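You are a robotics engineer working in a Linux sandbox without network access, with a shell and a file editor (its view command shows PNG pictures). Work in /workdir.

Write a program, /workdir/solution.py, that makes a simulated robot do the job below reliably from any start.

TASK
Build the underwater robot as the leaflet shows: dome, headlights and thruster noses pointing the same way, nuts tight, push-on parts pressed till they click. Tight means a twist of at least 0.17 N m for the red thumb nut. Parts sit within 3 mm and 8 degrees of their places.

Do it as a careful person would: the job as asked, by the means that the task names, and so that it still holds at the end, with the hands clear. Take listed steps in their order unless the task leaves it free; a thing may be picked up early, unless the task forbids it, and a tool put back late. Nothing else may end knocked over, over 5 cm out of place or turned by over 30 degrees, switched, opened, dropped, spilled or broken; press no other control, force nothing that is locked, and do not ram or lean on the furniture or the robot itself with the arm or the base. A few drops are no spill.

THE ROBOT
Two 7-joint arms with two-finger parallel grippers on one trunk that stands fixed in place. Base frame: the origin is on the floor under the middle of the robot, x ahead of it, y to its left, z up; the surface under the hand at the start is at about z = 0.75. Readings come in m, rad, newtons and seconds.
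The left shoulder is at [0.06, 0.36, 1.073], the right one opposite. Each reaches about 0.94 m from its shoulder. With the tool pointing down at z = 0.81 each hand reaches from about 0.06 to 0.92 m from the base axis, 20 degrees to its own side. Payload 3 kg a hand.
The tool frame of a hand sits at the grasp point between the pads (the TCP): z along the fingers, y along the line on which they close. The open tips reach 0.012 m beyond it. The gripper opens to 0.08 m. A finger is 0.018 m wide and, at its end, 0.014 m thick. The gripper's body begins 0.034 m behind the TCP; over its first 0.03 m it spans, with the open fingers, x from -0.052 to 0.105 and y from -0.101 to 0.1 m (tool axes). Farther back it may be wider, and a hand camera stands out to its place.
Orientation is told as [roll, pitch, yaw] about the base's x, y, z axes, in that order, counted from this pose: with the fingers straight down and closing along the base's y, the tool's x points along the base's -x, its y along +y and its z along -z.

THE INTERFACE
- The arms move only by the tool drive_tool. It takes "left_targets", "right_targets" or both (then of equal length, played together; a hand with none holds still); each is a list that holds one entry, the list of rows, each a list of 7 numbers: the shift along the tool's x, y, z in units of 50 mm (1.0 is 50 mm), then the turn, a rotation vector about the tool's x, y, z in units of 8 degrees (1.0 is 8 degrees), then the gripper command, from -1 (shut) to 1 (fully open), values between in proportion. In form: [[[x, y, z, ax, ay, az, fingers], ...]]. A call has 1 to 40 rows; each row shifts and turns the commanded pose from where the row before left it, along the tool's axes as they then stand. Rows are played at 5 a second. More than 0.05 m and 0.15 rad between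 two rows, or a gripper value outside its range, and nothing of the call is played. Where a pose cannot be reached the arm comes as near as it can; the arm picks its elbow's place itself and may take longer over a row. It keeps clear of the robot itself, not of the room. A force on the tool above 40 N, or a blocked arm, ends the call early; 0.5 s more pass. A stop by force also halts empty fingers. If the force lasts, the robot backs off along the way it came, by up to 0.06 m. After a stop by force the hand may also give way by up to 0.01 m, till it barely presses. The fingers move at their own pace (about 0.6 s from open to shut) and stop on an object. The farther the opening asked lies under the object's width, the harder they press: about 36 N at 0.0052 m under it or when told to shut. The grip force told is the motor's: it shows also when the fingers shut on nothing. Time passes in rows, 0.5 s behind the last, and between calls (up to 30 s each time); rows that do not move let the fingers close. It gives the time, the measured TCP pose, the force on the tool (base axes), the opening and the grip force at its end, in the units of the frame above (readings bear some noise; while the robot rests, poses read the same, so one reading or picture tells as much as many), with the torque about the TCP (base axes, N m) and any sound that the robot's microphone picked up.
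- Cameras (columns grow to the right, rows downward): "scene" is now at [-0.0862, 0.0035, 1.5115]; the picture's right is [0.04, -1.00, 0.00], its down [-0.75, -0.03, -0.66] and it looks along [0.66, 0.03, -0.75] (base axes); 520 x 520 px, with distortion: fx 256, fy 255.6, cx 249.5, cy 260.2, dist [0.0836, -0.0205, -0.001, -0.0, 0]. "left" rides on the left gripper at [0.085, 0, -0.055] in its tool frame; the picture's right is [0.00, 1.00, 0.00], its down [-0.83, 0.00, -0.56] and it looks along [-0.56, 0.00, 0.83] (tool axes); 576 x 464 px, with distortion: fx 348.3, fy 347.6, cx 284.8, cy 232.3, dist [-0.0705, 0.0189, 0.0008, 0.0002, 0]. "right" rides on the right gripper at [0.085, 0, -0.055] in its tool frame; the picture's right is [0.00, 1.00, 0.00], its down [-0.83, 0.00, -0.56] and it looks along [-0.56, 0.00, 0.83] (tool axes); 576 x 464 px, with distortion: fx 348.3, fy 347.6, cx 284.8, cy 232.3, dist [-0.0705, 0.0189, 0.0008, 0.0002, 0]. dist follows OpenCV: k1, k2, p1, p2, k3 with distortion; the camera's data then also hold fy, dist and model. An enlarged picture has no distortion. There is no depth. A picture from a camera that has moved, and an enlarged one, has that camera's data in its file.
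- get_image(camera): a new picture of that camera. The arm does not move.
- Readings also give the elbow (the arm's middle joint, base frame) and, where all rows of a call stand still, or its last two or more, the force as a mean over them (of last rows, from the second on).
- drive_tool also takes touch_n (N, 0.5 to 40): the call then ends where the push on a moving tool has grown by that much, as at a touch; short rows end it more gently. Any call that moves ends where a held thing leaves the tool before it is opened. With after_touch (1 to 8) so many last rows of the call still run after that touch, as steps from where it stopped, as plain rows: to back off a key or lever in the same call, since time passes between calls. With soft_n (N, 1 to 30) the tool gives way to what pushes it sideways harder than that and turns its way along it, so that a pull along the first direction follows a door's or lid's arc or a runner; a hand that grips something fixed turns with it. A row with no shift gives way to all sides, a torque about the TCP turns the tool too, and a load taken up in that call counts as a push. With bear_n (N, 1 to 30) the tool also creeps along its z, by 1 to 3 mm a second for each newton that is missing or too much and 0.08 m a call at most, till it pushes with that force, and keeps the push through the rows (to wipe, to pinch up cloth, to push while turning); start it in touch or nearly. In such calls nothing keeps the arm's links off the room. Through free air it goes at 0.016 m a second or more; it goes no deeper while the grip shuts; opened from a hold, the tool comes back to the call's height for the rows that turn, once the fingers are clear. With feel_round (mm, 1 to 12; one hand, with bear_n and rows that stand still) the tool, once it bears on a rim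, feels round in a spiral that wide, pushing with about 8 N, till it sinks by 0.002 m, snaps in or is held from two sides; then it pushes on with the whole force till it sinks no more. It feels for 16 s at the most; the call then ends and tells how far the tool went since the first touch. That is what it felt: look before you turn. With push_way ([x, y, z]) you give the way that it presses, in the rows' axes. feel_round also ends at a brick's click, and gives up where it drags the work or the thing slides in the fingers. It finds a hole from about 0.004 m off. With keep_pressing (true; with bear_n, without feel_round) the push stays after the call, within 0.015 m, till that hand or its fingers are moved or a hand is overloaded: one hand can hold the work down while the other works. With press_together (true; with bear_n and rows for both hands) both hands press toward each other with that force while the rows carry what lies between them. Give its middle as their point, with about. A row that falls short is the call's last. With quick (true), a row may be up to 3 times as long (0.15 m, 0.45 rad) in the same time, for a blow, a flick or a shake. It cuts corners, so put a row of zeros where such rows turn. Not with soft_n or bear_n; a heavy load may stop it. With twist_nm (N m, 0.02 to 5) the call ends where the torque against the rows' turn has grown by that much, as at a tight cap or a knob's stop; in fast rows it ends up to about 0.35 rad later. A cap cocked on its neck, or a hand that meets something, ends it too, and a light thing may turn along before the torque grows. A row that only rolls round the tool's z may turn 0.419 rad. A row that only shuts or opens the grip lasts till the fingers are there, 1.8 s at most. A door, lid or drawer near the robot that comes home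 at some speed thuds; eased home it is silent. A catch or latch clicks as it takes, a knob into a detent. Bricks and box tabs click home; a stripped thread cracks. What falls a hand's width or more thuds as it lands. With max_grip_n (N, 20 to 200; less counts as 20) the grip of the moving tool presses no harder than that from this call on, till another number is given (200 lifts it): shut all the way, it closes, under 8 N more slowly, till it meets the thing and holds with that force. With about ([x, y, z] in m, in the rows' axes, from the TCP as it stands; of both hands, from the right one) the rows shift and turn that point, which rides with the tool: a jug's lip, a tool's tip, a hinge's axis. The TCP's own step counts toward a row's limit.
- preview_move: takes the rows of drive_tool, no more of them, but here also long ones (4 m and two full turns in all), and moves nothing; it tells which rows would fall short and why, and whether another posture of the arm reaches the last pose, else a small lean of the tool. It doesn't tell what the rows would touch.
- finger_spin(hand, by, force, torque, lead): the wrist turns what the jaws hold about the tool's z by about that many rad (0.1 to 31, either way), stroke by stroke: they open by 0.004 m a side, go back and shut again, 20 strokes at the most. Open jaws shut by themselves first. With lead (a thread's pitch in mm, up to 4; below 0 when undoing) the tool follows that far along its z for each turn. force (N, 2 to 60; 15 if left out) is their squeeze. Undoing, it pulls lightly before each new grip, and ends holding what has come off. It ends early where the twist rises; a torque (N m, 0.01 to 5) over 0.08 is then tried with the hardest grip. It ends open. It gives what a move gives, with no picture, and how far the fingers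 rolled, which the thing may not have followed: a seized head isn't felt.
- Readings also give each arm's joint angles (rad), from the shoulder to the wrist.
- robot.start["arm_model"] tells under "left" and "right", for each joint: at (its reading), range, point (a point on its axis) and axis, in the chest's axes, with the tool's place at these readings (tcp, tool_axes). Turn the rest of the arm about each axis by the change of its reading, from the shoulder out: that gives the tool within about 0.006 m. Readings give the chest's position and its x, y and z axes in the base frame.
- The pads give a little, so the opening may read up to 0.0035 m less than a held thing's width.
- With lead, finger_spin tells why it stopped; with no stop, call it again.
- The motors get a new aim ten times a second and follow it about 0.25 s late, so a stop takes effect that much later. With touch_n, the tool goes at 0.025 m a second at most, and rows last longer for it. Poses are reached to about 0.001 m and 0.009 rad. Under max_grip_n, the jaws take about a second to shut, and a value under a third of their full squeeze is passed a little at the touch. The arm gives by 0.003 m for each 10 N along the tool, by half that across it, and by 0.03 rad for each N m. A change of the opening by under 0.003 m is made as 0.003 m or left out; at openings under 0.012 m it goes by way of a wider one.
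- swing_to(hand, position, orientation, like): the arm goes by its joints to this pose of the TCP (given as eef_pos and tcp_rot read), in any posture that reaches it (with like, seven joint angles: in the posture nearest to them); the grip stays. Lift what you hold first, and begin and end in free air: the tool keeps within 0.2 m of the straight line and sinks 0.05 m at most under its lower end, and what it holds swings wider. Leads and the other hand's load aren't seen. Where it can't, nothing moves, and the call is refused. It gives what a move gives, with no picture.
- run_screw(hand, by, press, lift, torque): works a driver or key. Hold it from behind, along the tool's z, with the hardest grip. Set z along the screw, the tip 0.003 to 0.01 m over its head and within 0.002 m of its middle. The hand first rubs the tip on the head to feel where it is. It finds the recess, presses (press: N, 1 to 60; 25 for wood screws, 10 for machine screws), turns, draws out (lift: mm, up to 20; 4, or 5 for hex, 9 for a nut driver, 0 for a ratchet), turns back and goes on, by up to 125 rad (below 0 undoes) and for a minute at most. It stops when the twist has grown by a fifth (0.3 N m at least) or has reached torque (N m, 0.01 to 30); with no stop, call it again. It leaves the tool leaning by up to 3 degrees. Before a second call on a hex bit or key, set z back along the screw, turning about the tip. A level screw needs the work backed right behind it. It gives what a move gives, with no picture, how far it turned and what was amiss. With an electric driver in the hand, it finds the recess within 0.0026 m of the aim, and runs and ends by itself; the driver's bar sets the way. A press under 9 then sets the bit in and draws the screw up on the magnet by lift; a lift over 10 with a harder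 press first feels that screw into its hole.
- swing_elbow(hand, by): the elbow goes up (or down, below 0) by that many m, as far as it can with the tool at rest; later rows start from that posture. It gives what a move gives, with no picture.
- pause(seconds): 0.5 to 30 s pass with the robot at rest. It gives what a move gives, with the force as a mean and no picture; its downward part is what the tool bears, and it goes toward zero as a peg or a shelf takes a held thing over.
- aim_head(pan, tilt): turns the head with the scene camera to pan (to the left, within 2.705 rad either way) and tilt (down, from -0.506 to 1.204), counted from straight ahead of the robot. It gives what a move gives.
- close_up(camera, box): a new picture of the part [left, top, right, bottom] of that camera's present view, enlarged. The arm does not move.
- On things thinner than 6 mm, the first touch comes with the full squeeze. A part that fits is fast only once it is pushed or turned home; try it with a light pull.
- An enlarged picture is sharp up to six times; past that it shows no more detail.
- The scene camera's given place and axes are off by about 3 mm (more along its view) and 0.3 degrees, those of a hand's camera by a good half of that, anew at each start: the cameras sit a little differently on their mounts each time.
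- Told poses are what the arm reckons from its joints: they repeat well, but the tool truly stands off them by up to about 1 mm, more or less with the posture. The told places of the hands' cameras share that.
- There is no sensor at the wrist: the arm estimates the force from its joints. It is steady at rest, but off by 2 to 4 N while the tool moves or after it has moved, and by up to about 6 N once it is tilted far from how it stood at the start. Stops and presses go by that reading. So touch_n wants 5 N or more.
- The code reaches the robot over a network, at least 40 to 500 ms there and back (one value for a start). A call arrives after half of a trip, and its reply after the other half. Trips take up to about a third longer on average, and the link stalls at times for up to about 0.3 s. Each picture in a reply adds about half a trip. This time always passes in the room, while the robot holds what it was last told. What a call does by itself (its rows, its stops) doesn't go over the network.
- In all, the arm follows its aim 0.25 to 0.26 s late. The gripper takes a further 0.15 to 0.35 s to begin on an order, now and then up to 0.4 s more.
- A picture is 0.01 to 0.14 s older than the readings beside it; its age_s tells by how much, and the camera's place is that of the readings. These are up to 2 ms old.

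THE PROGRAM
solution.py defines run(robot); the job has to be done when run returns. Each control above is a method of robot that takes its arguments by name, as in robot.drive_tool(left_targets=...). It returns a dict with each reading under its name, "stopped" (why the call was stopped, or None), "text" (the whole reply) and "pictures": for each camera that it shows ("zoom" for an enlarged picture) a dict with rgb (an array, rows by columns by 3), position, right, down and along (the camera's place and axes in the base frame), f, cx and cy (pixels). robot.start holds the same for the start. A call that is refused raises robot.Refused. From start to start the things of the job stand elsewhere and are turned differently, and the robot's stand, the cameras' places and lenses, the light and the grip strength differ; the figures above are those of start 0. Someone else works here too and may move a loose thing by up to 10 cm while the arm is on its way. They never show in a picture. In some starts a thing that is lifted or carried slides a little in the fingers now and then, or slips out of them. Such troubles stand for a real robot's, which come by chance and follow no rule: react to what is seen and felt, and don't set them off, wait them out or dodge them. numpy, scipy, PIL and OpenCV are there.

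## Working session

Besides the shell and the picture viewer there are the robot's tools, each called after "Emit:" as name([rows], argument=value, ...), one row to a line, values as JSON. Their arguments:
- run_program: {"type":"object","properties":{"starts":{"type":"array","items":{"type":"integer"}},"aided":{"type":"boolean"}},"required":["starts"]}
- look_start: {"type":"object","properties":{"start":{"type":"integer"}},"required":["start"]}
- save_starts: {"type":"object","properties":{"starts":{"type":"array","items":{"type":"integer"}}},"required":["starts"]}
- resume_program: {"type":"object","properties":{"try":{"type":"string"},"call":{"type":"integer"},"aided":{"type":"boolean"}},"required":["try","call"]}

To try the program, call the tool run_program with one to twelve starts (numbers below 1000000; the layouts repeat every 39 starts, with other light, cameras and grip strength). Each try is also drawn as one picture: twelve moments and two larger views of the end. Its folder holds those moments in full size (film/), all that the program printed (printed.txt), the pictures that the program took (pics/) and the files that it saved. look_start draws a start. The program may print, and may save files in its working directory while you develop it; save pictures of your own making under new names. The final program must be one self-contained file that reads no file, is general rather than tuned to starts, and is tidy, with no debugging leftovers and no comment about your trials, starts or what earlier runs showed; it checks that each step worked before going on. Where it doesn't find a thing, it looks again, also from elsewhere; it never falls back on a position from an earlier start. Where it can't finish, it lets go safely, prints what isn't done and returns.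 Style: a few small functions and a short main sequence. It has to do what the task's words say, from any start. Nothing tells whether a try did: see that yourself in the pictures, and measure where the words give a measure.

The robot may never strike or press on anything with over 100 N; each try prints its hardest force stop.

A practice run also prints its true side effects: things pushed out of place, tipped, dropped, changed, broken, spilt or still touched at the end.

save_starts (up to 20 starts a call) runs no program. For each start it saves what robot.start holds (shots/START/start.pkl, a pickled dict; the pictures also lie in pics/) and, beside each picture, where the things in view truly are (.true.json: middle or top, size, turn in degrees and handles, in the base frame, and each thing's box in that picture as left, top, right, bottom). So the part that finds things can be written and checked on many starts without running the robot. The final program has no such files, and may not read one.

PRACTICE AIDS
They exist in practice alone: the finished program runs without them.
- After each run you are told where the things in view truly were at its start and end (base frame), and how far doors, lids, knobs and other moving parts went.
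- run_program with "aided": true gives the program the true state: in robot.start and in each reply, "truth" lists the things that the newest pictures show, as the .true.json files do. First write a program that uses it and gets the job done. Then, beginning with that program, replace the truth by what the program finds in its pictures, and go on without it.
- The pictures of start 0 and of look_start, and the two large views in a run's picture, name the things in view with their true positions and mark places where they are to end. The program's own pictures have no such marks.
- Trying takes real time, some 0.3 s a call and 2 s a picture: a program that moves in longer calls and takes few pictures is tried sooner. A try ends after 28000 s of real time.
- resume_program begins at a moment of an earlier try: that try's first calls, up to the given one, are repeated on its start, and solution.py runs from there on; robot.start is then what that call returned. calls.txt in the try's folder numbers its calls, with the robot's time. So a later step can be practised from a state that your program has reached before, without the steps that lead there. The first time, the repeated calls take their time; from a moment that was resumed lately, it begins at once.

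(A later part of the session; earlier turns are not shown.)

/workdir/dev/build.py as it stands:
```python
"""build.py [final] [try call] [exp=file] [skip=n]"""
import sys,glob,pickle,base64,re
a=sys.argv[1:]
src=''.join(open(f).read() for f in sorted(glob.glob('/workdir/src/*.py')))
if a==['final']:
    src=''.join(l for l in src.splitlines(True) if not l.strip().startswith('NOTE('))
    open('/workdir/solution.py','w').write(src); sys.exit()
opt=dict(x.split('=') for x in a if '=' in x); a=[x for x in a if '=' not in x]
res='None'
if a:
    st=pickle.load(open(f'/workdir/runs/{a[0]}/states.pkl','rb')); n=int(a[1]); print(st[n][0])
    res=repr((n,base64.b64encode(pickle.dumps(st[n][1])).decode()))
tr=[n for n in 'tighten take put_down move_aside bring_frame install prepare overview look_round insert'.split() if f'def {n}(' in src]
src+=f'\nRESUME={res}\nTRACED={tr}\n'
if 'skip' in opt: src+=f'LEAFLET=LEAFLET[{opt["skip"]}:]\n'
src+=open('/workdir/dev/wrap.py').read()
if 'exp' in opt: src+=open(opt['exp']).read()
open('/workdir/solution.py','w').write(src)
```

```bash
cd /workdir && cat src/2_vision.py
```

```text
# ---------------------------------------------------------------- seeing

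class View:
    """A hand camera's picture with the camera's pose T; paint is the table's tint, if that is known."""

    def __init__(self, picture, mount, tool, gap, paint=None):
        axes = np.c_[picture["right"], picture["down"], picture["along"]]
        self.told = pose(picture["position"], turn_of(axes))
        self.T, self.tool, self.gap, self.fingers = self.told @ mount, tool, gap, fingers(round(gap / MM))
        self.focal = np.array([picture["f"], picture.get("fy", picture["f"])])
        self.centre = np.array([picture["cx"], picture["cy"]])
        self.lens = np.array(picture.get("dist", np.zeros(5)), float)
        self.image = cv2.GaussianBlur(picture["rgb"].astype(np.float32), (0, 0), 0.8)
        self.size = np.array(self.image.shape[1::-1])
        self.paint = self.table_tint() if paint is None else paint

    @property
    def eye(self):
        return self.T[:3, 3]

    def pixels(self, points):
        P = apply(inv(self.T), points)
        u = np.clip(P[..., :2] / np.maximum(P[..., 2:], MM), -1.3, 1.3)
        r2, p = (u * u).sum(-1, keepdims=True), self.lens[[3, 2]]
        u = u * (1 + self.lens[0] * r2 + self.lens[1] * r2 ** 2 + 2 * (u @ p)[..., None]) + p * r2
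        return self.centre + self.focal * u

    def ground(self, pixels, z=TABLE):
        """Where the rays through these pixels come down to the height z."""
        u = cv2.undistortPoints(((pixels - self.centre) / self.focal).reshape(-1, 1, 2), np.eye(3), self.lens)[:, 0]
        rays = np.c_[u, np.ones(len(u))] @ self.T[:3, :3].T
        return self.eye + rays * (z - self.eye[2]) / np.minimum(rays[:, 2:], -0.01)

    def grid(self, step):
        return np.mgrid[:self.size[1]:step, :self.size[0]:step][::-1].transpose(1, 2, 0)

    def sample(self, image, pixels, mode=cv2.INTER_LINEAR):
        return cv2.remap(image, pixels.astype(np.float32), None, mode)

    def shows(self, points, others=()):
        """Which points are in the picture and hidden neither by the fingers nor by other things."""
        q = self.pixels(points)
        seen = (q > 3).all(1) & (q < self.size - 4).all(1)
        for model, T in [(self.fingers, self.tool)] + [(thing.model, thing.T) for thing in others]:
            seen[seen] = ~model.hides(apply(inv(T), self.eye), apply(inv(T), points[seen]))
        return seen

    def blank(self, image, solids, T, border):
        """Marks the pixels of these solids as UNKNOWN."""
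        for _, rings, _ in solids:
            hull = cv2.convexHull(self.pixels(apply(T, rings.reshape(-1, 3))).round().astype(np.int32))
            cv2.fillConvexPoly(image, hull, UNKNOWN)
            cv2.polylines(image, [hull], True, UNKNOWN, border)

    def tints(self):
        """Per pixel the logarithms of red/green, blue/green and brightness."""
        log = np.log(self.image + 6)
        return np.dstack([log[..., 0] - log[..., 1], log[..., 2] - log[..., 1], log.max(-1)])

    def table_tint(self):
        grid = np.array(list(product(np.arange(0.56, 0.9, 0.01), np.arange(-0.45, 0.55, 0.01), [TABLE])))
        table = self.sample(self.tints(), self.pixels(grid[self.shows(grid)])[None])[0]
        for _ in range(2):
            table = table[norm((table - np.median(table, 0)) * [1, 1, 0.2], axis=1).argsort()[:len(table) * 3 // 4]]
        return np.median(table, 0)

    @cached_property
    def colours(self):
        red, blue, light = (self.tints() - self.paint).transpose(2, 0, 1)
        tests = [(BLUE, (blue > 0.33) & (red < -0.2)), (GREEN, (red < -0.33) & (blue < 0.05)),
                 (RED, (red > 0.33) & (blue > -0.1)), (ORANGE, red > 0.27), (YELLOW, blue < -0.45),
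                 (DARK, light < -0.62), (GREY, blue - red > 0.095)]
        colours = np.select([test for _, test in tests], [colour for colour, _ in tests], BARE).astype(np.uint8)
        self.blank(colours, self.fingers.solids, self.tool, 5)
        return colours


def edge_offsets(view, points, tangents, reach):
    """Looks across each model edge, up to `reach` to both sides, for the edge in the picture.

    Returns how far off each point is (m), in which direction, and how clear the edge is (0 to 1).
    """
    q = view.pixels(points)
    along = unit(view.pixels(points + 0.1 * MM * tangents) - q)
    across = along[:, ::-1] * [1, -1]
    P = apply(inv(view.T), points)
    scale = P[:, 2] / view.focal[0]
    width = max(2.0, reach / np.median(scale))
    steps = np.arange(-2 * np.ceil(width) - 2, 2 * np.ceil(width) + 3) / 2
    lines = q[:, None] + across[:, None] * steps[:, None]
    profile = np.sqrt(sum(view.sample(view.image, lines + k * along[:, None]) for k in (-1.5, 0, 1.5)) / 3 + 10)
    slope = norm(profile[:, 2:] - profile[:, :-2], axis=-1)
    before, here, after, steps = slope[:, :-2], slope[:, 1:-1], slope[:, 2:], steps[2:-2]
    peaks = np.where((here >= before) & (here > after), here, 0)
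    best = np.arange(len(q)), (np.sqrt(peaks) * np.exp(-0.8 * (steps / width) ** 2)).argmax(1)
    shift = (before - after)[best] / np.minimum((before - 2 * here + after)[best], -1e-6)
    normals = np.c_[across, -(across * P[:, :2]).sum(1) / P[:, 2]] @ view.T[:3, :3].T
    return -(steps[best[1]] + np.clip(shift, -1, 1) / 4) * scale, normals, np.clip(peaks[best] / 0.25, 0, 1) ** 2


def solve(jacobian, misses, weights, softness, now, doubt):
    """One robust least-squares step for parameters that are `now` off their prior, known to `doubt`."""
    step = np.zeros(len(now))
    for _ in range(5):
        w = weights / (1 + ((misses + jacobian @ step) / softness) ** 2) ** 2 / (0.8 * MM) ** 2
        step = -np.linalg.solve(jacobian.T * w @ jacobian + np.diag(doubt ** -2.0),
                                jacobian.T @ (w * misses) + now / doubt ** 2)
    return step


def motion_rows(frame, points, normals):
    """How the points move along their normals with a small shift and turn of this frame."""
    normals = normals @ frame[:3, :3]
    return np.c_[normals, np.cross(apply(inv(frame), points), normals)]


STANDING = np.array([20 * MM, 20 * MM, 1e-6, 1e-6, 1e-6, 0.3])
TUMBLED = np.array([8 * MM, 8 * MM, 8 * MM, 0.3, 0.3, 0.3])
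VIEW_SLACK = 0.5 * MM
REACHES = np.array([4, 3, 2, 1.5, 1, 0.7, 0.5]) * MM


def fit_edges(views, model, T, others=(), doubt=STANDING, axes=None, reaches=REACHES):
    """Moves a model from T, as far as `doubt` allows in `axes`, till its edges lie on the pictures'.

    Of several views each may be a little off, as the arm's readings are.
    Returns the pose, and for each edge point how far the pictures confirm it (0 to 1).
    """
    axes = pose(apply(T, model.centre)) if axes is None else axes
    doubt = np.r_[doubt, np.full(3 * len(views), VIEW_SLACK if len(views) > 1 else 1e-6)]
    local, x, shown = inv(axes) @ T, np.zeros(len(doubt)), {}
    pixel = norm(apply(T, model.centre) - views[0].eye) / views[0].focal[0]
    for k, reach in enumerate(reaches):
        moved, found = axes @ pose(x[:3], x[3:6]), []
        for view, offset, own in zip(views, x[6:].reshape(-1, 3), np.eye(len(views))):
            seen = pose(offset) @ moved @ local
            if k % 3 == 0:
                i = model.outline(apply(inv(seen), view.eye))
                shown[view] = i[view.shows(apply(seen, model.points[i]), others)]
            if len(i := shown[view]) >= 20:
                points = apply(seen, model.points[i])
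                misses, normals, clear = edge_offsets(view, points, model.tangents[i] @ seen[:3, :3].T, reach)
                rows = motion_rows(pose(moved[:3, 3], turn_of(axes)), points, normals)
                found.append((np.c_[rows, np.kron(own, normals)], misses, clear))
        if not found:
            return T, np.zeros(1)
        rows, misses, clear = map(np.concatenate, zip(*found))
        x += solve(rows, misses, clear, max(0.5 * reach, 0.7 * pixel), x, doubt)
    return axes @ pose(x[:3], x[3:6]) @ local, clear * (abs(misses) < 0.2 * MM + pixel)


def fit_mount(views):
    """The error of a hand camera's told pose, from where the hand's own pads show in its pictures."""
    x, doubt = np.zeros(6), np.array([1.2 * MM, 1.2 * MM, 2 * MM, 0.003, 0.003, 0.003])
    for reach in np.r_[6 * MM, 5 * MM, REACHES]:
        found = []
        for view in views:
            view.T = view.told @ pose(x[:3], x[3:])
            points, tangents = pad_edges(view.gap)
            points = apply(view.tool, points)
            misses, normals, clear = edge_offsets(view, points, tangents @ view.tool[:3, :3].T, reach)
            found.append((-motion_rows(view.T, points, normals), misses, clear))
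        rows, misses, clear = map(np.concatenate, zip(*found))
        x += solve(rows, misses, 4 * clear, 0.5 * reach, x, doubt)
    NOTE('mount', x / MM, np.mean(clear * (abs(misses) < 0.3 * MM)))
    if np.mean(clear * (abs(misses) < 0.3 * MM)) < 0.6:
        raise Trouble("the finger pads do not show well")
    return pose(x[:3], x[3:])


def agreement():
    """Reward for seeing a colour (column) where a model has a colour (row)."""
    table = 2 * np.eye(11) - 1
    for a, b in [(DARK, GREY), (BLUE, DARK), (GREEN, DARK), (RED, ORANGE), (RED, DARK)]:
        table[a, b] = table[b, a] = -0.2
    table[SHINY] = table[:, UNKNOWN] = 0
    table[ROTOR] = np.isin(range(11), (ORANGE, RED))
    return table


AGREEMENT = agreement()


def match_colours(view, colours, kind, T, anchors=None, least=0.7):
    """Scores (up to 1) a part at T against the colours, or shifted so that it covers each anchor.

    The score drops when under `least` of the part shows.  Returns the best score and its pose.
    """
    model, n = kind.model, 40 if kind.model.radius > 0.1 else 22
    eye, middle = apply(inv(T), view.eye), apply(T, model.centre)
    u = unit(np.cross(model.centre - eye, [0.6, 0.8, 0]))
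    grid = np.linspace(-1.2, 1.2, n) * model.radius
    v = unit(np.cross(model.centre - eye, u))
    spots = (model.centre + grid[:, None, None] * u + grid[:, None] * v).reshape(-1, 3)
    first, solids = model.cast(eye, spots - eye)
    labels = model.colours[solids]
    if kind is WEIGHT and T[2, 2] < 0.5:  # of polished metal, only what faces up looks grey
        heights = (eye + (spots - eye) * np.minimum(first, 2)[:, None] - model.centre) @ T[2, :3]
        labels = np.where(heights > 6 * MM, GREY, SHINY)
    used = cv2.dilate((solids >= 0).reshape(n, n).astype(np.uint8), np.ones((5, 5))).ravel() > 0
    solids, labels, q = solids[used], labels[used], view.pixels(apply(T, spots[used]))
    rewards = AGREEMENT[labels]
    rewards[solids < 0] = 0.3 * (np.arange(11) == BARE) - 1.0 * (np.arange(11) == kind.colour)
    rewards /= np.sqrt(np.bincount(solids + 1)[solids + 1])[:, None]
    main = q[labels == kind.colour] if (labels == kind.colour).any() else q
    shifts = np.zeros((1, 2)) if anchors is None else anchors - main.mean(0)
    seen = view.sample(colours, q + shifts[:, None], cv2.INTER_NEAREST)
    full = rewards.max(1)
    scores = rewards[np.arange(len(q)), seen].sum(1) / np.maximum((seen != UNKNOWN) @ full, least * full.sum())
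    best = scores.argmax()
    return scores[best], pose(view.ground(view.pixels(middle) + shifts[best], middle[2])[0] - middle) @ T


def match_all(views, maps, kind, T, least=0.7):
    return np.mean([match_colours(view, colours, kind, T, least=least)[0] for view, colours in zip(views, maps)])


def search(view, colours, kind, near):
    """Likely poses of an upright part of this kind at places that pass the test `near`."""
    size, centre, found = kind.model.radius, kind.model.centre, []
    mask = cv2.morphologyEx((colours == kind.colour).astype(np.uint8), cv2.MORPH_OPEN, np.ones((3, 3)))
    count, blobs, stats, middles = cv2.connectedComponentsWithStats(cv2.dilate(mask, np.ones((5, 5))))
    yaws = np.arange(0, 2 * np.pi / kind.sides, 0.13 if size > 0.1 else 0.26) if kind.sides else [0]
    for blob in range(1, count):
        at = view.ground(middles[blob], TABLE + centre[2])[0]
        span = size * view.focal[0] / norm(at - view.eye)
        if not near(at) or stats[blob, cv2.CC_STAT_AREA] < 0.3 * span ** 2:
            continue
        step = int(np.clip(span / 7, 1, 6))
        x, y, w, h = stats[blob, :4]
        filled = cv2.dilate((blobs[y:y + h, x:x + w] == blob).astype(np.uint8), np.ones((int(span) // 2 + 1,) * 2))
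        anchors = np.argwhere(filled[::step, ::step])[:, ::-1] * step + [x, y]
        anchors = anchors[norm(anchors - middles[blob], axis=1).argsort()[:900 if max(w, h) > 2 * span else 150]]
        tries = [match_colours(view, colours, kind, flat(*at, yaw) @ pose(-centre), anchors) for yaw in yaws]
        found += sorted(tries, key=lambda t: -t[0])[:3]
    return [T for score, T in sorted(found, key=lambda t: -t[0])[:6] if score > 0.25]


def colours_without(view, things):
    colours = view.colours.copy()
    for thing in things:
        view.blank(colours, thing.model.solids, thing.T, 3)
    return colours


Fit = namedtuple("Fit", "score edges T")


def measure(views, kind, T, others, least=0.7):
    """Fits a part that rests at about T: how well it matches in all, the share of its edges that show, its pose."""
    maps, reaches = [colours_without(view, others) for view in views], np.r_[kind.model.radius / 12, REACHES]
    fits, doubt = [], STANDING * [1, 1, 1, 1, 1, 1 if kind.sides or T[2, 2] < 0.99 else 1e-6]
    for turn in (0, 20, 40) if kind is GUARD else (0,):
        fitted, edges = fit_edges(views, kind.model, T @ flat(yaw=np.radians(turn)), others, doubt, reaches=reaches)
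        match = match_all(views, maps, kind, fitted, least)
        fitted = min(turned(fitted, kind.sides or 1), key=lambda alike: norm(turn_of(inv(T) @ alike)))
        fits.append(Fit(0.7 * match + 0.3 * edges.mean(), edges.mean(), fitted))
    return max(fits, key=lambda fit: fit.score)


def detect(views, kind, others):
    """The pose of the best-fitting upright part of this kind that is none of the others, or None."""
    fits = [Fit(0.55, 0, None)]
    for view in views:
        def near(at):
            distances = [norm(other.eye - at) for other in views if other.shows(at[None])[0]]
            return norm(view.eye - at) < min(distances, default=0) + 0.03 and 0.5 < at[0] < 1 and abs(at[1]) < 0.6

        fits += [measure([view], kind, T, others) for T in search(view, colours_without(view, others), kind, near)]
    return max(fits, key=lambda fit: fit.score).T


def table_outline(views):
    """The outline of the bare table top that the views show, as the equations of its sides."""
    bare = sum(view.sample(view.colours, view.pixels(CELLS), cv2.INTER_NEAREST) == BARE for view in views) > 0
    _, blobs, stats, _ = cv2.connectedComponentsWithStats(cv2.erode(bare.astype(np.uint8), np.ones((5, 5))))
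    return ConvexHull(CELLS[blobs == 1 + stats[1:, cv2.CC_STAT_AREA].argmax(), :2]).equations


def inland(points, outline):
    """How far inside the table's outline the points lie."""
    return -(points[:, :2] @ outline[:, :2].T + outline[:, 2]).max(1)


# ---------------------------------------------------------------- parts that lie anyhow

def strays(view, colour, things):
    """Marks the pixels of this colour that none of the things accounts for."""
    mask = (view.colours == colour).astype(np.uint8)
    for thing in things:
        alike = [solid for solid in thing.model.solids
                 if colour == DARK or solid[0] != DARK and AGREEMENT[solid[0], colour] > -1]
        view.blank(mask, alike, thing.T, 4)
    return mask


def likely_spots(views, kind, others, outline, near, doubt):
    """Points about `doubt` from `near` where stray patches of a kind's colour meet, the likeliest first."""
    spots, votes = np.vstack([CELLS + [0, 0, z] for z in np.arange(0.008, 0.13, 0.008)]), []
    for view in views:
        ground = view.ground(view.grid(1))
        in_front = (inland(ground, outline) > -0.01) & (ground[:, 0] < 0.93)
        mask = strays(view, kind.colour, others) * in_front.reshape(view.size[::-1])
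        blur = 0.4 * kind.model.radius * view.focal[0] / norm(near - view.eye)
        votes.append(view.sample(cv2.GaussianBlur(mask.astype(np.float32), (0, 0), blur), view.pixels(spots)))
    oddness = 1 + (norm((spots - near)[..., :2], axis=2) / doubt) ** 2 + 2 * (spots[..., 2] - TABLE)
    votes = (0.3 * sum(votes) + np.sort(votes, 0)[-2]) / oddness
    for _ in range(3):
        spot = spots.reshape(-1, 3)[votes.argmax()]
        NOTE('spot', spot / MM, votes.max())
        if votes.max() < 0.02:
            return
        yield spot
        votes[norm((spots - spot)[..., :2], axis=2) < 0.04] = 0


def colours_at(view, kind, others, height):
    """The view's colours without what may hide a part at this height, or be taken for it."""
    pixels = view.grid(4) + 1.5
    seen = view.shows(view.ground(pixels, height), others).reshape(pixels.shape[:2]).astype(np.uint8)
    seen = cv2.resize(seen, view.size.tolist(), interpolation=cv2.INTER_NEAREST)
    return view.colours * seen * ((view.colours != kind.colour) | strays(view, kind.colour, others))


def attitudes(kind):
    """Turns about a part's middle that cover all the ways in which it can lie."""
    step, sector = np.pi / (24 if kind is DECK else 8), 2 * np.pi / (kind.sides or 99)
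    for lean in np.array({DECK: [0, 1], WEIGHT: [0, 3, 4]}.get(kind, range(9))) * step:
        spins = np.linspace(0, sector, int(np.ceil(sector / step * np.sin(lean) - 1e-6)) or 1, endpoint=False)
        for spin, yaw in product(spins, np.arange(0, (2 * np.pi if np.sin(lean) > 0.01 else sector) - 0.01, step)):
            yield flat(yaw=yaw) @ pose(turn=(lean, 0, 0)) @ flat(yaw=spin) @ pose(-kind.model.centre)


def line_up(views, maps, kind, T):
    """Shifts a part from T to where its colours match best in all the views together."""
    middle = apply(T, kind.model.centre)
    rows, ends = [0.001 * np.eye(3)], [0.001 * middle]
    window = np.mgrid[-7:8, -7:8].reshape(2, -1).T / 7 * (10 * MM + kind.model.radius / 3)
    for view, colours in zip(views, maps):
        anchors = view.pixels(middle) + window * view.focal / norm(middle - view.eye)
        ray = unit(apply(match_colours(view, colours, kind, T, anchors)[1], kind.model.centre) - view.eye)
        rows.append(np.eye(3) - np.outer(ray, ray))
        ends.append(rows[-1] @ view.eye)
    T = pose(np.linalg.solve(sum(rows), sum(ends)) - middle) @ T
    return match_all(views, maps, kind, T), T


def identify(views, kind, spot, others):
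    """The pose of a part that lies anyhow near the spot, or None if it is not there."""
    maps, fits = [colours_at(view, kind, others, spot[2]) for view in views], []
    guesses = sorted((line_up(views, maps, kind, pose(spot) @ turn) for turn in attitudes(kind)), key=lambda t: -t[0])
    reaches = np.r_[kind.model.radius / 8, 5 * MM, REACHES]
    for _, T in guesses[:40]:
        T, edges = fit_edges(views, kind.model, T, others, TUMBLED, reaches=reaches)
        fits.append((match_all(views, maps, kind, T), (2 * edges - 1).sum(), edges.mean(), T))
    most = max(max(fit[1] for fit in fits), 1)
    match, _, edges, T = max(fits, key=lambda fit: fit[0] + fit[1] / most)
    NOTE('identified', kind.name, T[:3, 3] / MM, 'lean', np.degrees(lean_of(T)), 'match', match, 'edges', edges)
    if edges < 0.6 or match < 0.4:
        return None
    height = apply(T, kind.model.cloud)[:, 2].min() - TABLE
    T = flat(z=-height) @ T if height < 4 * MM else T
    return T if Thing(kind, T).fallen else flat(*T[:2, 3], TABLE, yaw_of(T))
```

```bash
cd /workdir && cat src/4_plan.py; for s in 123 124 125 126; do echo == $s; grep "finger_spin" runs/031_start$s/log.txt | sed -E 's/.*(\] gap [0-9.]+).*(STOP t the wrist rose to the torque asked for|  ) ?fingers rolled: ([0-9.]+) \| strokes: ([0-9]+)/\3 x\4 \2/' | sed 's/STOP t the wrist rose to the torque asked for/T/' | tr '\n' ';'; echo; done
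```

```text
# ---------------------------------------------------------------- planning

HOVER = 0.05
Grasp = namedtuple("Grasp", "T width cost")
Move = namedtuple("Move", "cost arm grasp target")


@lru_cache
def hand_boxes(opening):
    """The hand as boxes in the tool's frame: their lowest and highest corners, and their front corners."""
    w = opening / MM / 2
    boxes = [(-21, 21, -102, 102, -34), (-33, 33, -102, 102, -50), (-52, 0, -17, 17, -44), (70, 105, -14, 14, -47),
             (0, 105, -16, 16, -60), (-55, 55, -55, 55, -105)]
    for inner, outer, front in [(w, w + 15, 12), (w, w + 21, -7), (w, w + 27, -14)]:
        boxes += [(-10, 10, inner, outer, front), (-10, 10, -outer, -inner, front)]
    x0, x1, y0, y1, front = np.array(boxes).T * MM
    corners = np.vstack([np.c_[x, y, front] for x in (x0, x1) for y in (y0, y1)])
    return np.c_[x0, y0, front * 0 - 0.25], np.c_[x1, y1, front], corners


def hand_corners(T, opening):
    return apply(T, hand_boxes(opening)[2])


def clears_table(T, opening):
    return -T[2, 2] > 0.53 and hand_corners(T, opening)[:, 2].min() > TABLE + 2 * MM


def clearance(T, opening, points):
    """The least distance of the points from the hand at T, or on its way there along the fingers."""
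    low, high, _ = hand_boxes(opening)
    points = apply(inv(T), points)
    points = points[(abs(points[:, :2]) < 0.125).all(1) & (points[:, 2] < 0.03)][:, None]
    return norm(np.maximum(0, np.maximum(low - points, points - high)), axis=-1).min(initial=0.02)


@lru_cache
def grasps_of(kind, fallen=False):
    """The hand's poses round a part, in the part's frame.  A slanted hand may use a corner of its pads."""
    grasps = []
    for rank, (point, width, heading, *rolls) in enumerate(kind.grips + kind.low_grips * fallen):
        headings = range(0, 360, 15) if heading is None else (heading, heading + 180)
        tilts = range(-180, 180, 6) if fallen else range(-49, 50, 7)
        for roll, yaw, tilt in np.radians(list(product(rolls or [0], headings, tilts))):
            T = pose(np.array(point) * MM, (roll, 0, 0)) @ flat(yaw=yaw) @ pose(turn=(0, tilt, 0))
            for shift, depth in [(0, 7)] + [(-6, 9.5), (6, 9.5)] * int(fallen or lean_of(T) > 0.55):
                cost = 0.3 * rank + abs(shift) / 3
                grasps.append(Grasp(T @ flat(shift * MM, 0, depth * MM) @ DOWN, width * MM, cost))
    return [grasp for grasp in grasps if clearance(grasp.T, grasp.width + 8 * MM, kind.model.cloud) > 1.5 * MM]


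def cloud_of(things):
    return np.vstack([thing.cloud for thing in things] + [np.zeros((1, 3))])


def hand_cost(arm, T, opening, points, need):
    """How awkward it is for the hand to be at T among the points; infinite with under `need` to spare."""
    if not (clears_table(T, opening) and all(map(arm.reaches, (T, backed(T, HOVER), raised(T, HOVER))))):
        return np.inf
    corners, wrist = hand_corners(T, opening), arm.wrist(T)
    behind = corners[:, 0] - max(0.885, T[0, 3] + 0.045) - 0.3 * (corners[:, 2] - TABLE)
    under = points[norm(points[:, :2] - wrist[:2], axis=1) < 0.15, 2].max(initial=TABLE)
    room = clearance(T, opening, points) if behind.max() < 0 and wrist[2] - under > 0.07 else 0
    if room < need:
        return np.inf
    return max(0, 12 * MM / room - 1) + 0.1 * arm.heading(T)[1] ** 2 + 2.5 * lean_of(T @ DOWN)


def has_room(way, place, points, need):
    """Whether a thing at this place can be taken in this way."""
    return hand_cost(way.arm, place @ way.grasp.T, way.grasp.width + 8 * MM, points, need) < np.inf


def ways_to_take(bench, thing, others, upright=False, spare=8 * MM):
    """The grasps with which the thing can be picked up, as moves without a target, best first.

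    After failed tries the order is stirred, so that other grasps get their turn.
    """
    points, ways = cloud_of(others), []
    points = points[norm(points - thing.middle, axis=1) < 0.4]
    for arm, grasp in product(bench.arms, grasps_of(thing.kind, thing.fallen)):
        if not upright or grasp.T[2, 2] < -0.9999:
            cost = hand_cost(arm, thing.T @ grasp.T, grasp.width + spare, points, spare / 4)
            ways.append(Move(cost + grasp.cost + bench.failures * bench.dice.random(), arm, grasp, None))
    return sorted((way for way in ways if way.cost < np.inf), key=lambda way: way.cost)


def best_move(ways, targets, points):
    """Of these ways to take a thing, the best that can also put it at one of the targets, or None."""
    best, known = Move(np.inf, None, None, None), {}
    points = points[norm(points - targets[0][:3, 3], axis=1) < 0.4]
    for way, target in product(ways, targets):
        if way.cost >= best.cost:
            break
        T = target @ way.grasp.T
        key = way.arm, way.grasp.width, (T * 2000).round().astype(int).tobytes()
        if key not in known:
            known[key] = hand_cost(way.arm, T, way.grasp.width + 4 * MM, points, 1 * MM)
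        if way.cost + known[key] < best.cost:
            best = way._replace(cost=way.cost + known[key], target=target)
    return best if best.arm else None


def gap_to_frame(points, sites):
    """How far the points lie from the outline of the frame at the nearest of these sites, seen from above."""
    beyond = [abs(apply(inv(site), points)[..., :2]) - [0.11, 0.068] for site in sites]
    return norm(np.maximum(0, beyond), axis=-1).min(0)


def frame_way(bench, site):
    """Poses of the frame on its way to the site."""
    return [pose((bench.the(FRAME).T - site)[:3, 3] * share) @ site for share in (0, 0.3, 0.6)]


def rests(thing, ways):
    """Ways to set a thing down, centred on the origin: upright, or as near to that as these grasps may get it."""
    lean, toppled_about = lean_of(thing.T), unit(np.cross(thing.T[2, :3], [0, 0, 1]))
    axes = [side * way.grasp.T[:3, 1] for way in ways for side in (1, -1)] + [toppled_about]
    level = [axis for axis in np.unique(np.round(axes, 3), axis=0) if abs(axis[2]) < 0.1]
    leaning = [pose(turn=axis * angle) for angle in np.arange(0.15, lean - 0.5, 0.15) for axis in level]
    for T in [np.eye(4)] + leaning + [thing.T] * int(lean > 0.5):
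        yield pose(-np.r_[apply(T, thing.model.centre)[:2], apply(T, thing.model.cloud)[:, 2].min()]) @ T


def table_merit(bench, thing, avoid):
    """For each cell of the table, how good it is to put the thing there; far below zero where it must not be."""
    cells, others = CELLS.reshape(-1, 3), bench.others(thing)
    edge, room = inland(cells, bench.outline), KDTree(cloud_of(others)[:, :2]).query(cells[:, :2])[0]
    site = gap_to_frame(cells, bench.kept_free + [bench.the(FRAME).T])
    toppled = lean_of(thing.T) > 0.5
    merit = 6 * np.minimum(room, 0.15 if toppled else 0.03) + 3 * np.minimum(site, 0.06) + 2 * np.minimum(edge, 0.07)
    merit -= 6 * toppled * np.maximum(0, bench.stretch(cells) - 0.66)
    merit[(edge < (0.05 if toppled else 0.015)) | (room < 0.012) | (site < 0.035)] = -100
    for point in avoid:
        merit[norm(cells[:, :2] - point[:2], axis=1) < 0.15] = -100
    for far in (other.middle for other in others if bench.stretch(other.middle) > 0.8 and other in bench.loose()):
        shoulder = min((arm.shoulder for arm in bench.arms), key=lambda shoulder: norm(shoulder - far))
        merit -= 0.2 * (norm((cells - far - 0.12 * unit(shoulder - far))[:, :2], axis=1) < 0.17)
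    return merit.reshape(CELLS.shape[:2]).astype(np.float32)


def free_places(bench, thing, rest, merit):
    """Poses on the table where the thing, lying as `rest`, is out of the way and within reach, best first."""
    places, spots = [], CELLS[::3, ::3]
    wanted = bench.dice.uniform(0, 2 * np.pi) if lean_of(rest) > 0.5 else yaw_of(thing.T)
    for yaw in wanted + np.radians(range(0, 360, 30)):
        T, footprint = flat(yaw=yaw) @ rest, np.zeros((61, 61), np.uint8)
        covered = (30.5 + apply(T, thing.model.cloud)[:, :2] / CELL).astype(np.int32)
        cv2.fillConvexPoly(footprint, cv2.convexHull(covered), 1)
        effort = norm(spots - thing.middle, axis=2) + 0.02 * abs(wrap(yaw - wanted))
        cost = effort - cv2.erode(merit, footprint)[::3, ::3]
        good = (cost < 10) & (bench.stretch(spots) < 0.77)
        places += [(c, spot, T) for c, spot in zip(cost[good], spots[good])]
    places.sort(key=lambda place: place[0])
    return [flat(*spot) @ T for _, spot, T in places[:60] + places[60::len(places) // 200 + 1]]


def move_to_free_place(bench, thing, ways, avoid=(), onward=()):
    """One of these ways to take a thing, with a free place to set it down, or None.

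    If `onward` ways are given, one of them has to be able to take it on from there.
    """
    others, merit = bench.others(thing), table_merit(bench, thing, avoid)
    points = cloud_of(others)
    for rest in rests(thing, ways):
        fit = [way for way in ways if clears_table(raised(rest, TABLE) @ way.grasp.T, way.grasp.width + 4 * MM)][:200]
        for place in free_places(bench, thing, rest, merit) if fit else ():
            takeable = not onward or any(has_room(way, place, points, 4 * MM) for way in onward[:40])
            move = takeable and best_move(fit, [place], points)
            if move:
                return move
    return None


def hindrance(bench, thing, spared):
    """A loose part that keeps the hands from the thing, and the places that must stay free for them."""
    loose, options = [other for other in bench.loose() if other is not thing and other not in spared], []
    for way in ways_to_take(bench, thing, bench.others(thing, *loose))[:100]:
        T = thing.T @ way.grasp.T
        hindering = [other for other in loose if not has_room(way, thing.T, other.cloud, 2 * MM)]
        if hindering:
            options.append((len(hindering), hindering[0], [T[:3, 3], way.arm.wrist(T)]))
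    if not options:
        raise Trouble(f"there is no way to move the {thing.kind.name}")
    return min(options, key=lambda option: option[0])[1:]


== 123
2.059 x2   ;4.503 x2   ;4.503 x2   ;4.503 x2   ;4.503 x2   ;4.503 x2   ;4.503 x2   ;4.503 x2   ;4.503 x2   ;1.03 x2 T;4.503 x7   ;4.503 x5   ;4.503 x5   ;4.503 x2   ;2.793 x6 T;3.002 x2   ;4.503 x2   ;4.503 x2   ;4.503 x2   ;4.503 x2   ;4.503 x2   ;4.503 x2   ;4.503 x2   ;4.503 x3   ;0.681 x2 T;0.209 x2 T;
== 124
2.059 x2   ;4.503 x2   ;4.503 x2   ;4.503 x2   ;4.503 x2   ;4.503 x2   ;4.503 x2   ;4.503 x2   ;4.503 x2   ;0.192 x2 T;4.503 x4   ;0.297 x2 T;2.635 x2   ;4.503 x2   ;4.503 x2   ;4.503 x2   ;4.503 x2   ;4.503 x2   ;4.503 x2   ;4.503 x2   ;4.503 x2   ;4.503 x3   ;4.503 x2   ;4.503 x2   ;4.503 x2   ;0.384 x2 T;1.03 x2 T;
== 125
2.094 x2   ;4.503 x2   ;4.503 x2   ;4.503 x2   ;4.503 x2   ;4.503 x2   ;4.503 x2   ;4.503 x2   ;4.503 x2   ;0.541 x2 T;0.628 x2 T;3.072 x2   ;4.503 x2   ;4.503 x2   ;4.503 x2   ;4.503 x2   ;4.503 x2   ;4.503 x2   ;4.503 x2   ;4.503 x3   ;4.503 x5   ;0.035 x2 T;0.017 x2 T;
== 126
2.077 x2   ;4.503 x2   ;4.503 x2   ;4.503 x2   ;4.503 x2   ;4.503 x2   ;4.503 x2   ;4.503 x2   ;4.503 x2   ;0.541 x2 T;0.192 x2 T;3.037 x2   ;4.503 x2   ;4.503 x2   ;4.503 x2   ;4.503 x2   ;4.503 x2   ;4.503 x2   ;4.503 x2   ;3.7 x3 T;0.192 x2 T;
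```

```bash
cd /workdir && rm -rf /tmp/src_v8 && cp -r src /tmp/src_v8 && python3 dev/build.py final && grep -n "NOTE\|open(\|pickle\|truth" solution.py; wc -l solution.py; python3 -c "
import solution, ast
print(len(solution.LEAFLET))
"; python3 -m pyflakes solution.py 2>&1 | head; awk 'length>120' solution.py; grep -n "#" solution.py; cp solution.py /tmp/final_v8.py
```

```text
1566 solution.py
20
python3.13: No module named pyflakes
29:# ---------------------------------------------------------------- poses
75:# ---------------------------------------------------------------- solid models (drawn in mm)
341:# ---------------------------------------------------------------- seeing
536:    if kind is WEIGHT and T[2, 2] < 0.5:  # of polished metal, only what faces up looks grey
624:# ---------------------------------------------------------------- parts that lie anyhow
703:# ---------------------------------------------------------------- the arms
822:# ---------------------------------------------------------------- planning
1009:# ---------------------------------------------------------------- knowing the bench
1186:# ---------------------------------------------------------------- taking and putting
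1277:# ---------------------------------------------------------------- the frame
1344:# ---------------------------------------------------------------- fitting
1499:# ---------------------------------------------------------------- the job
```

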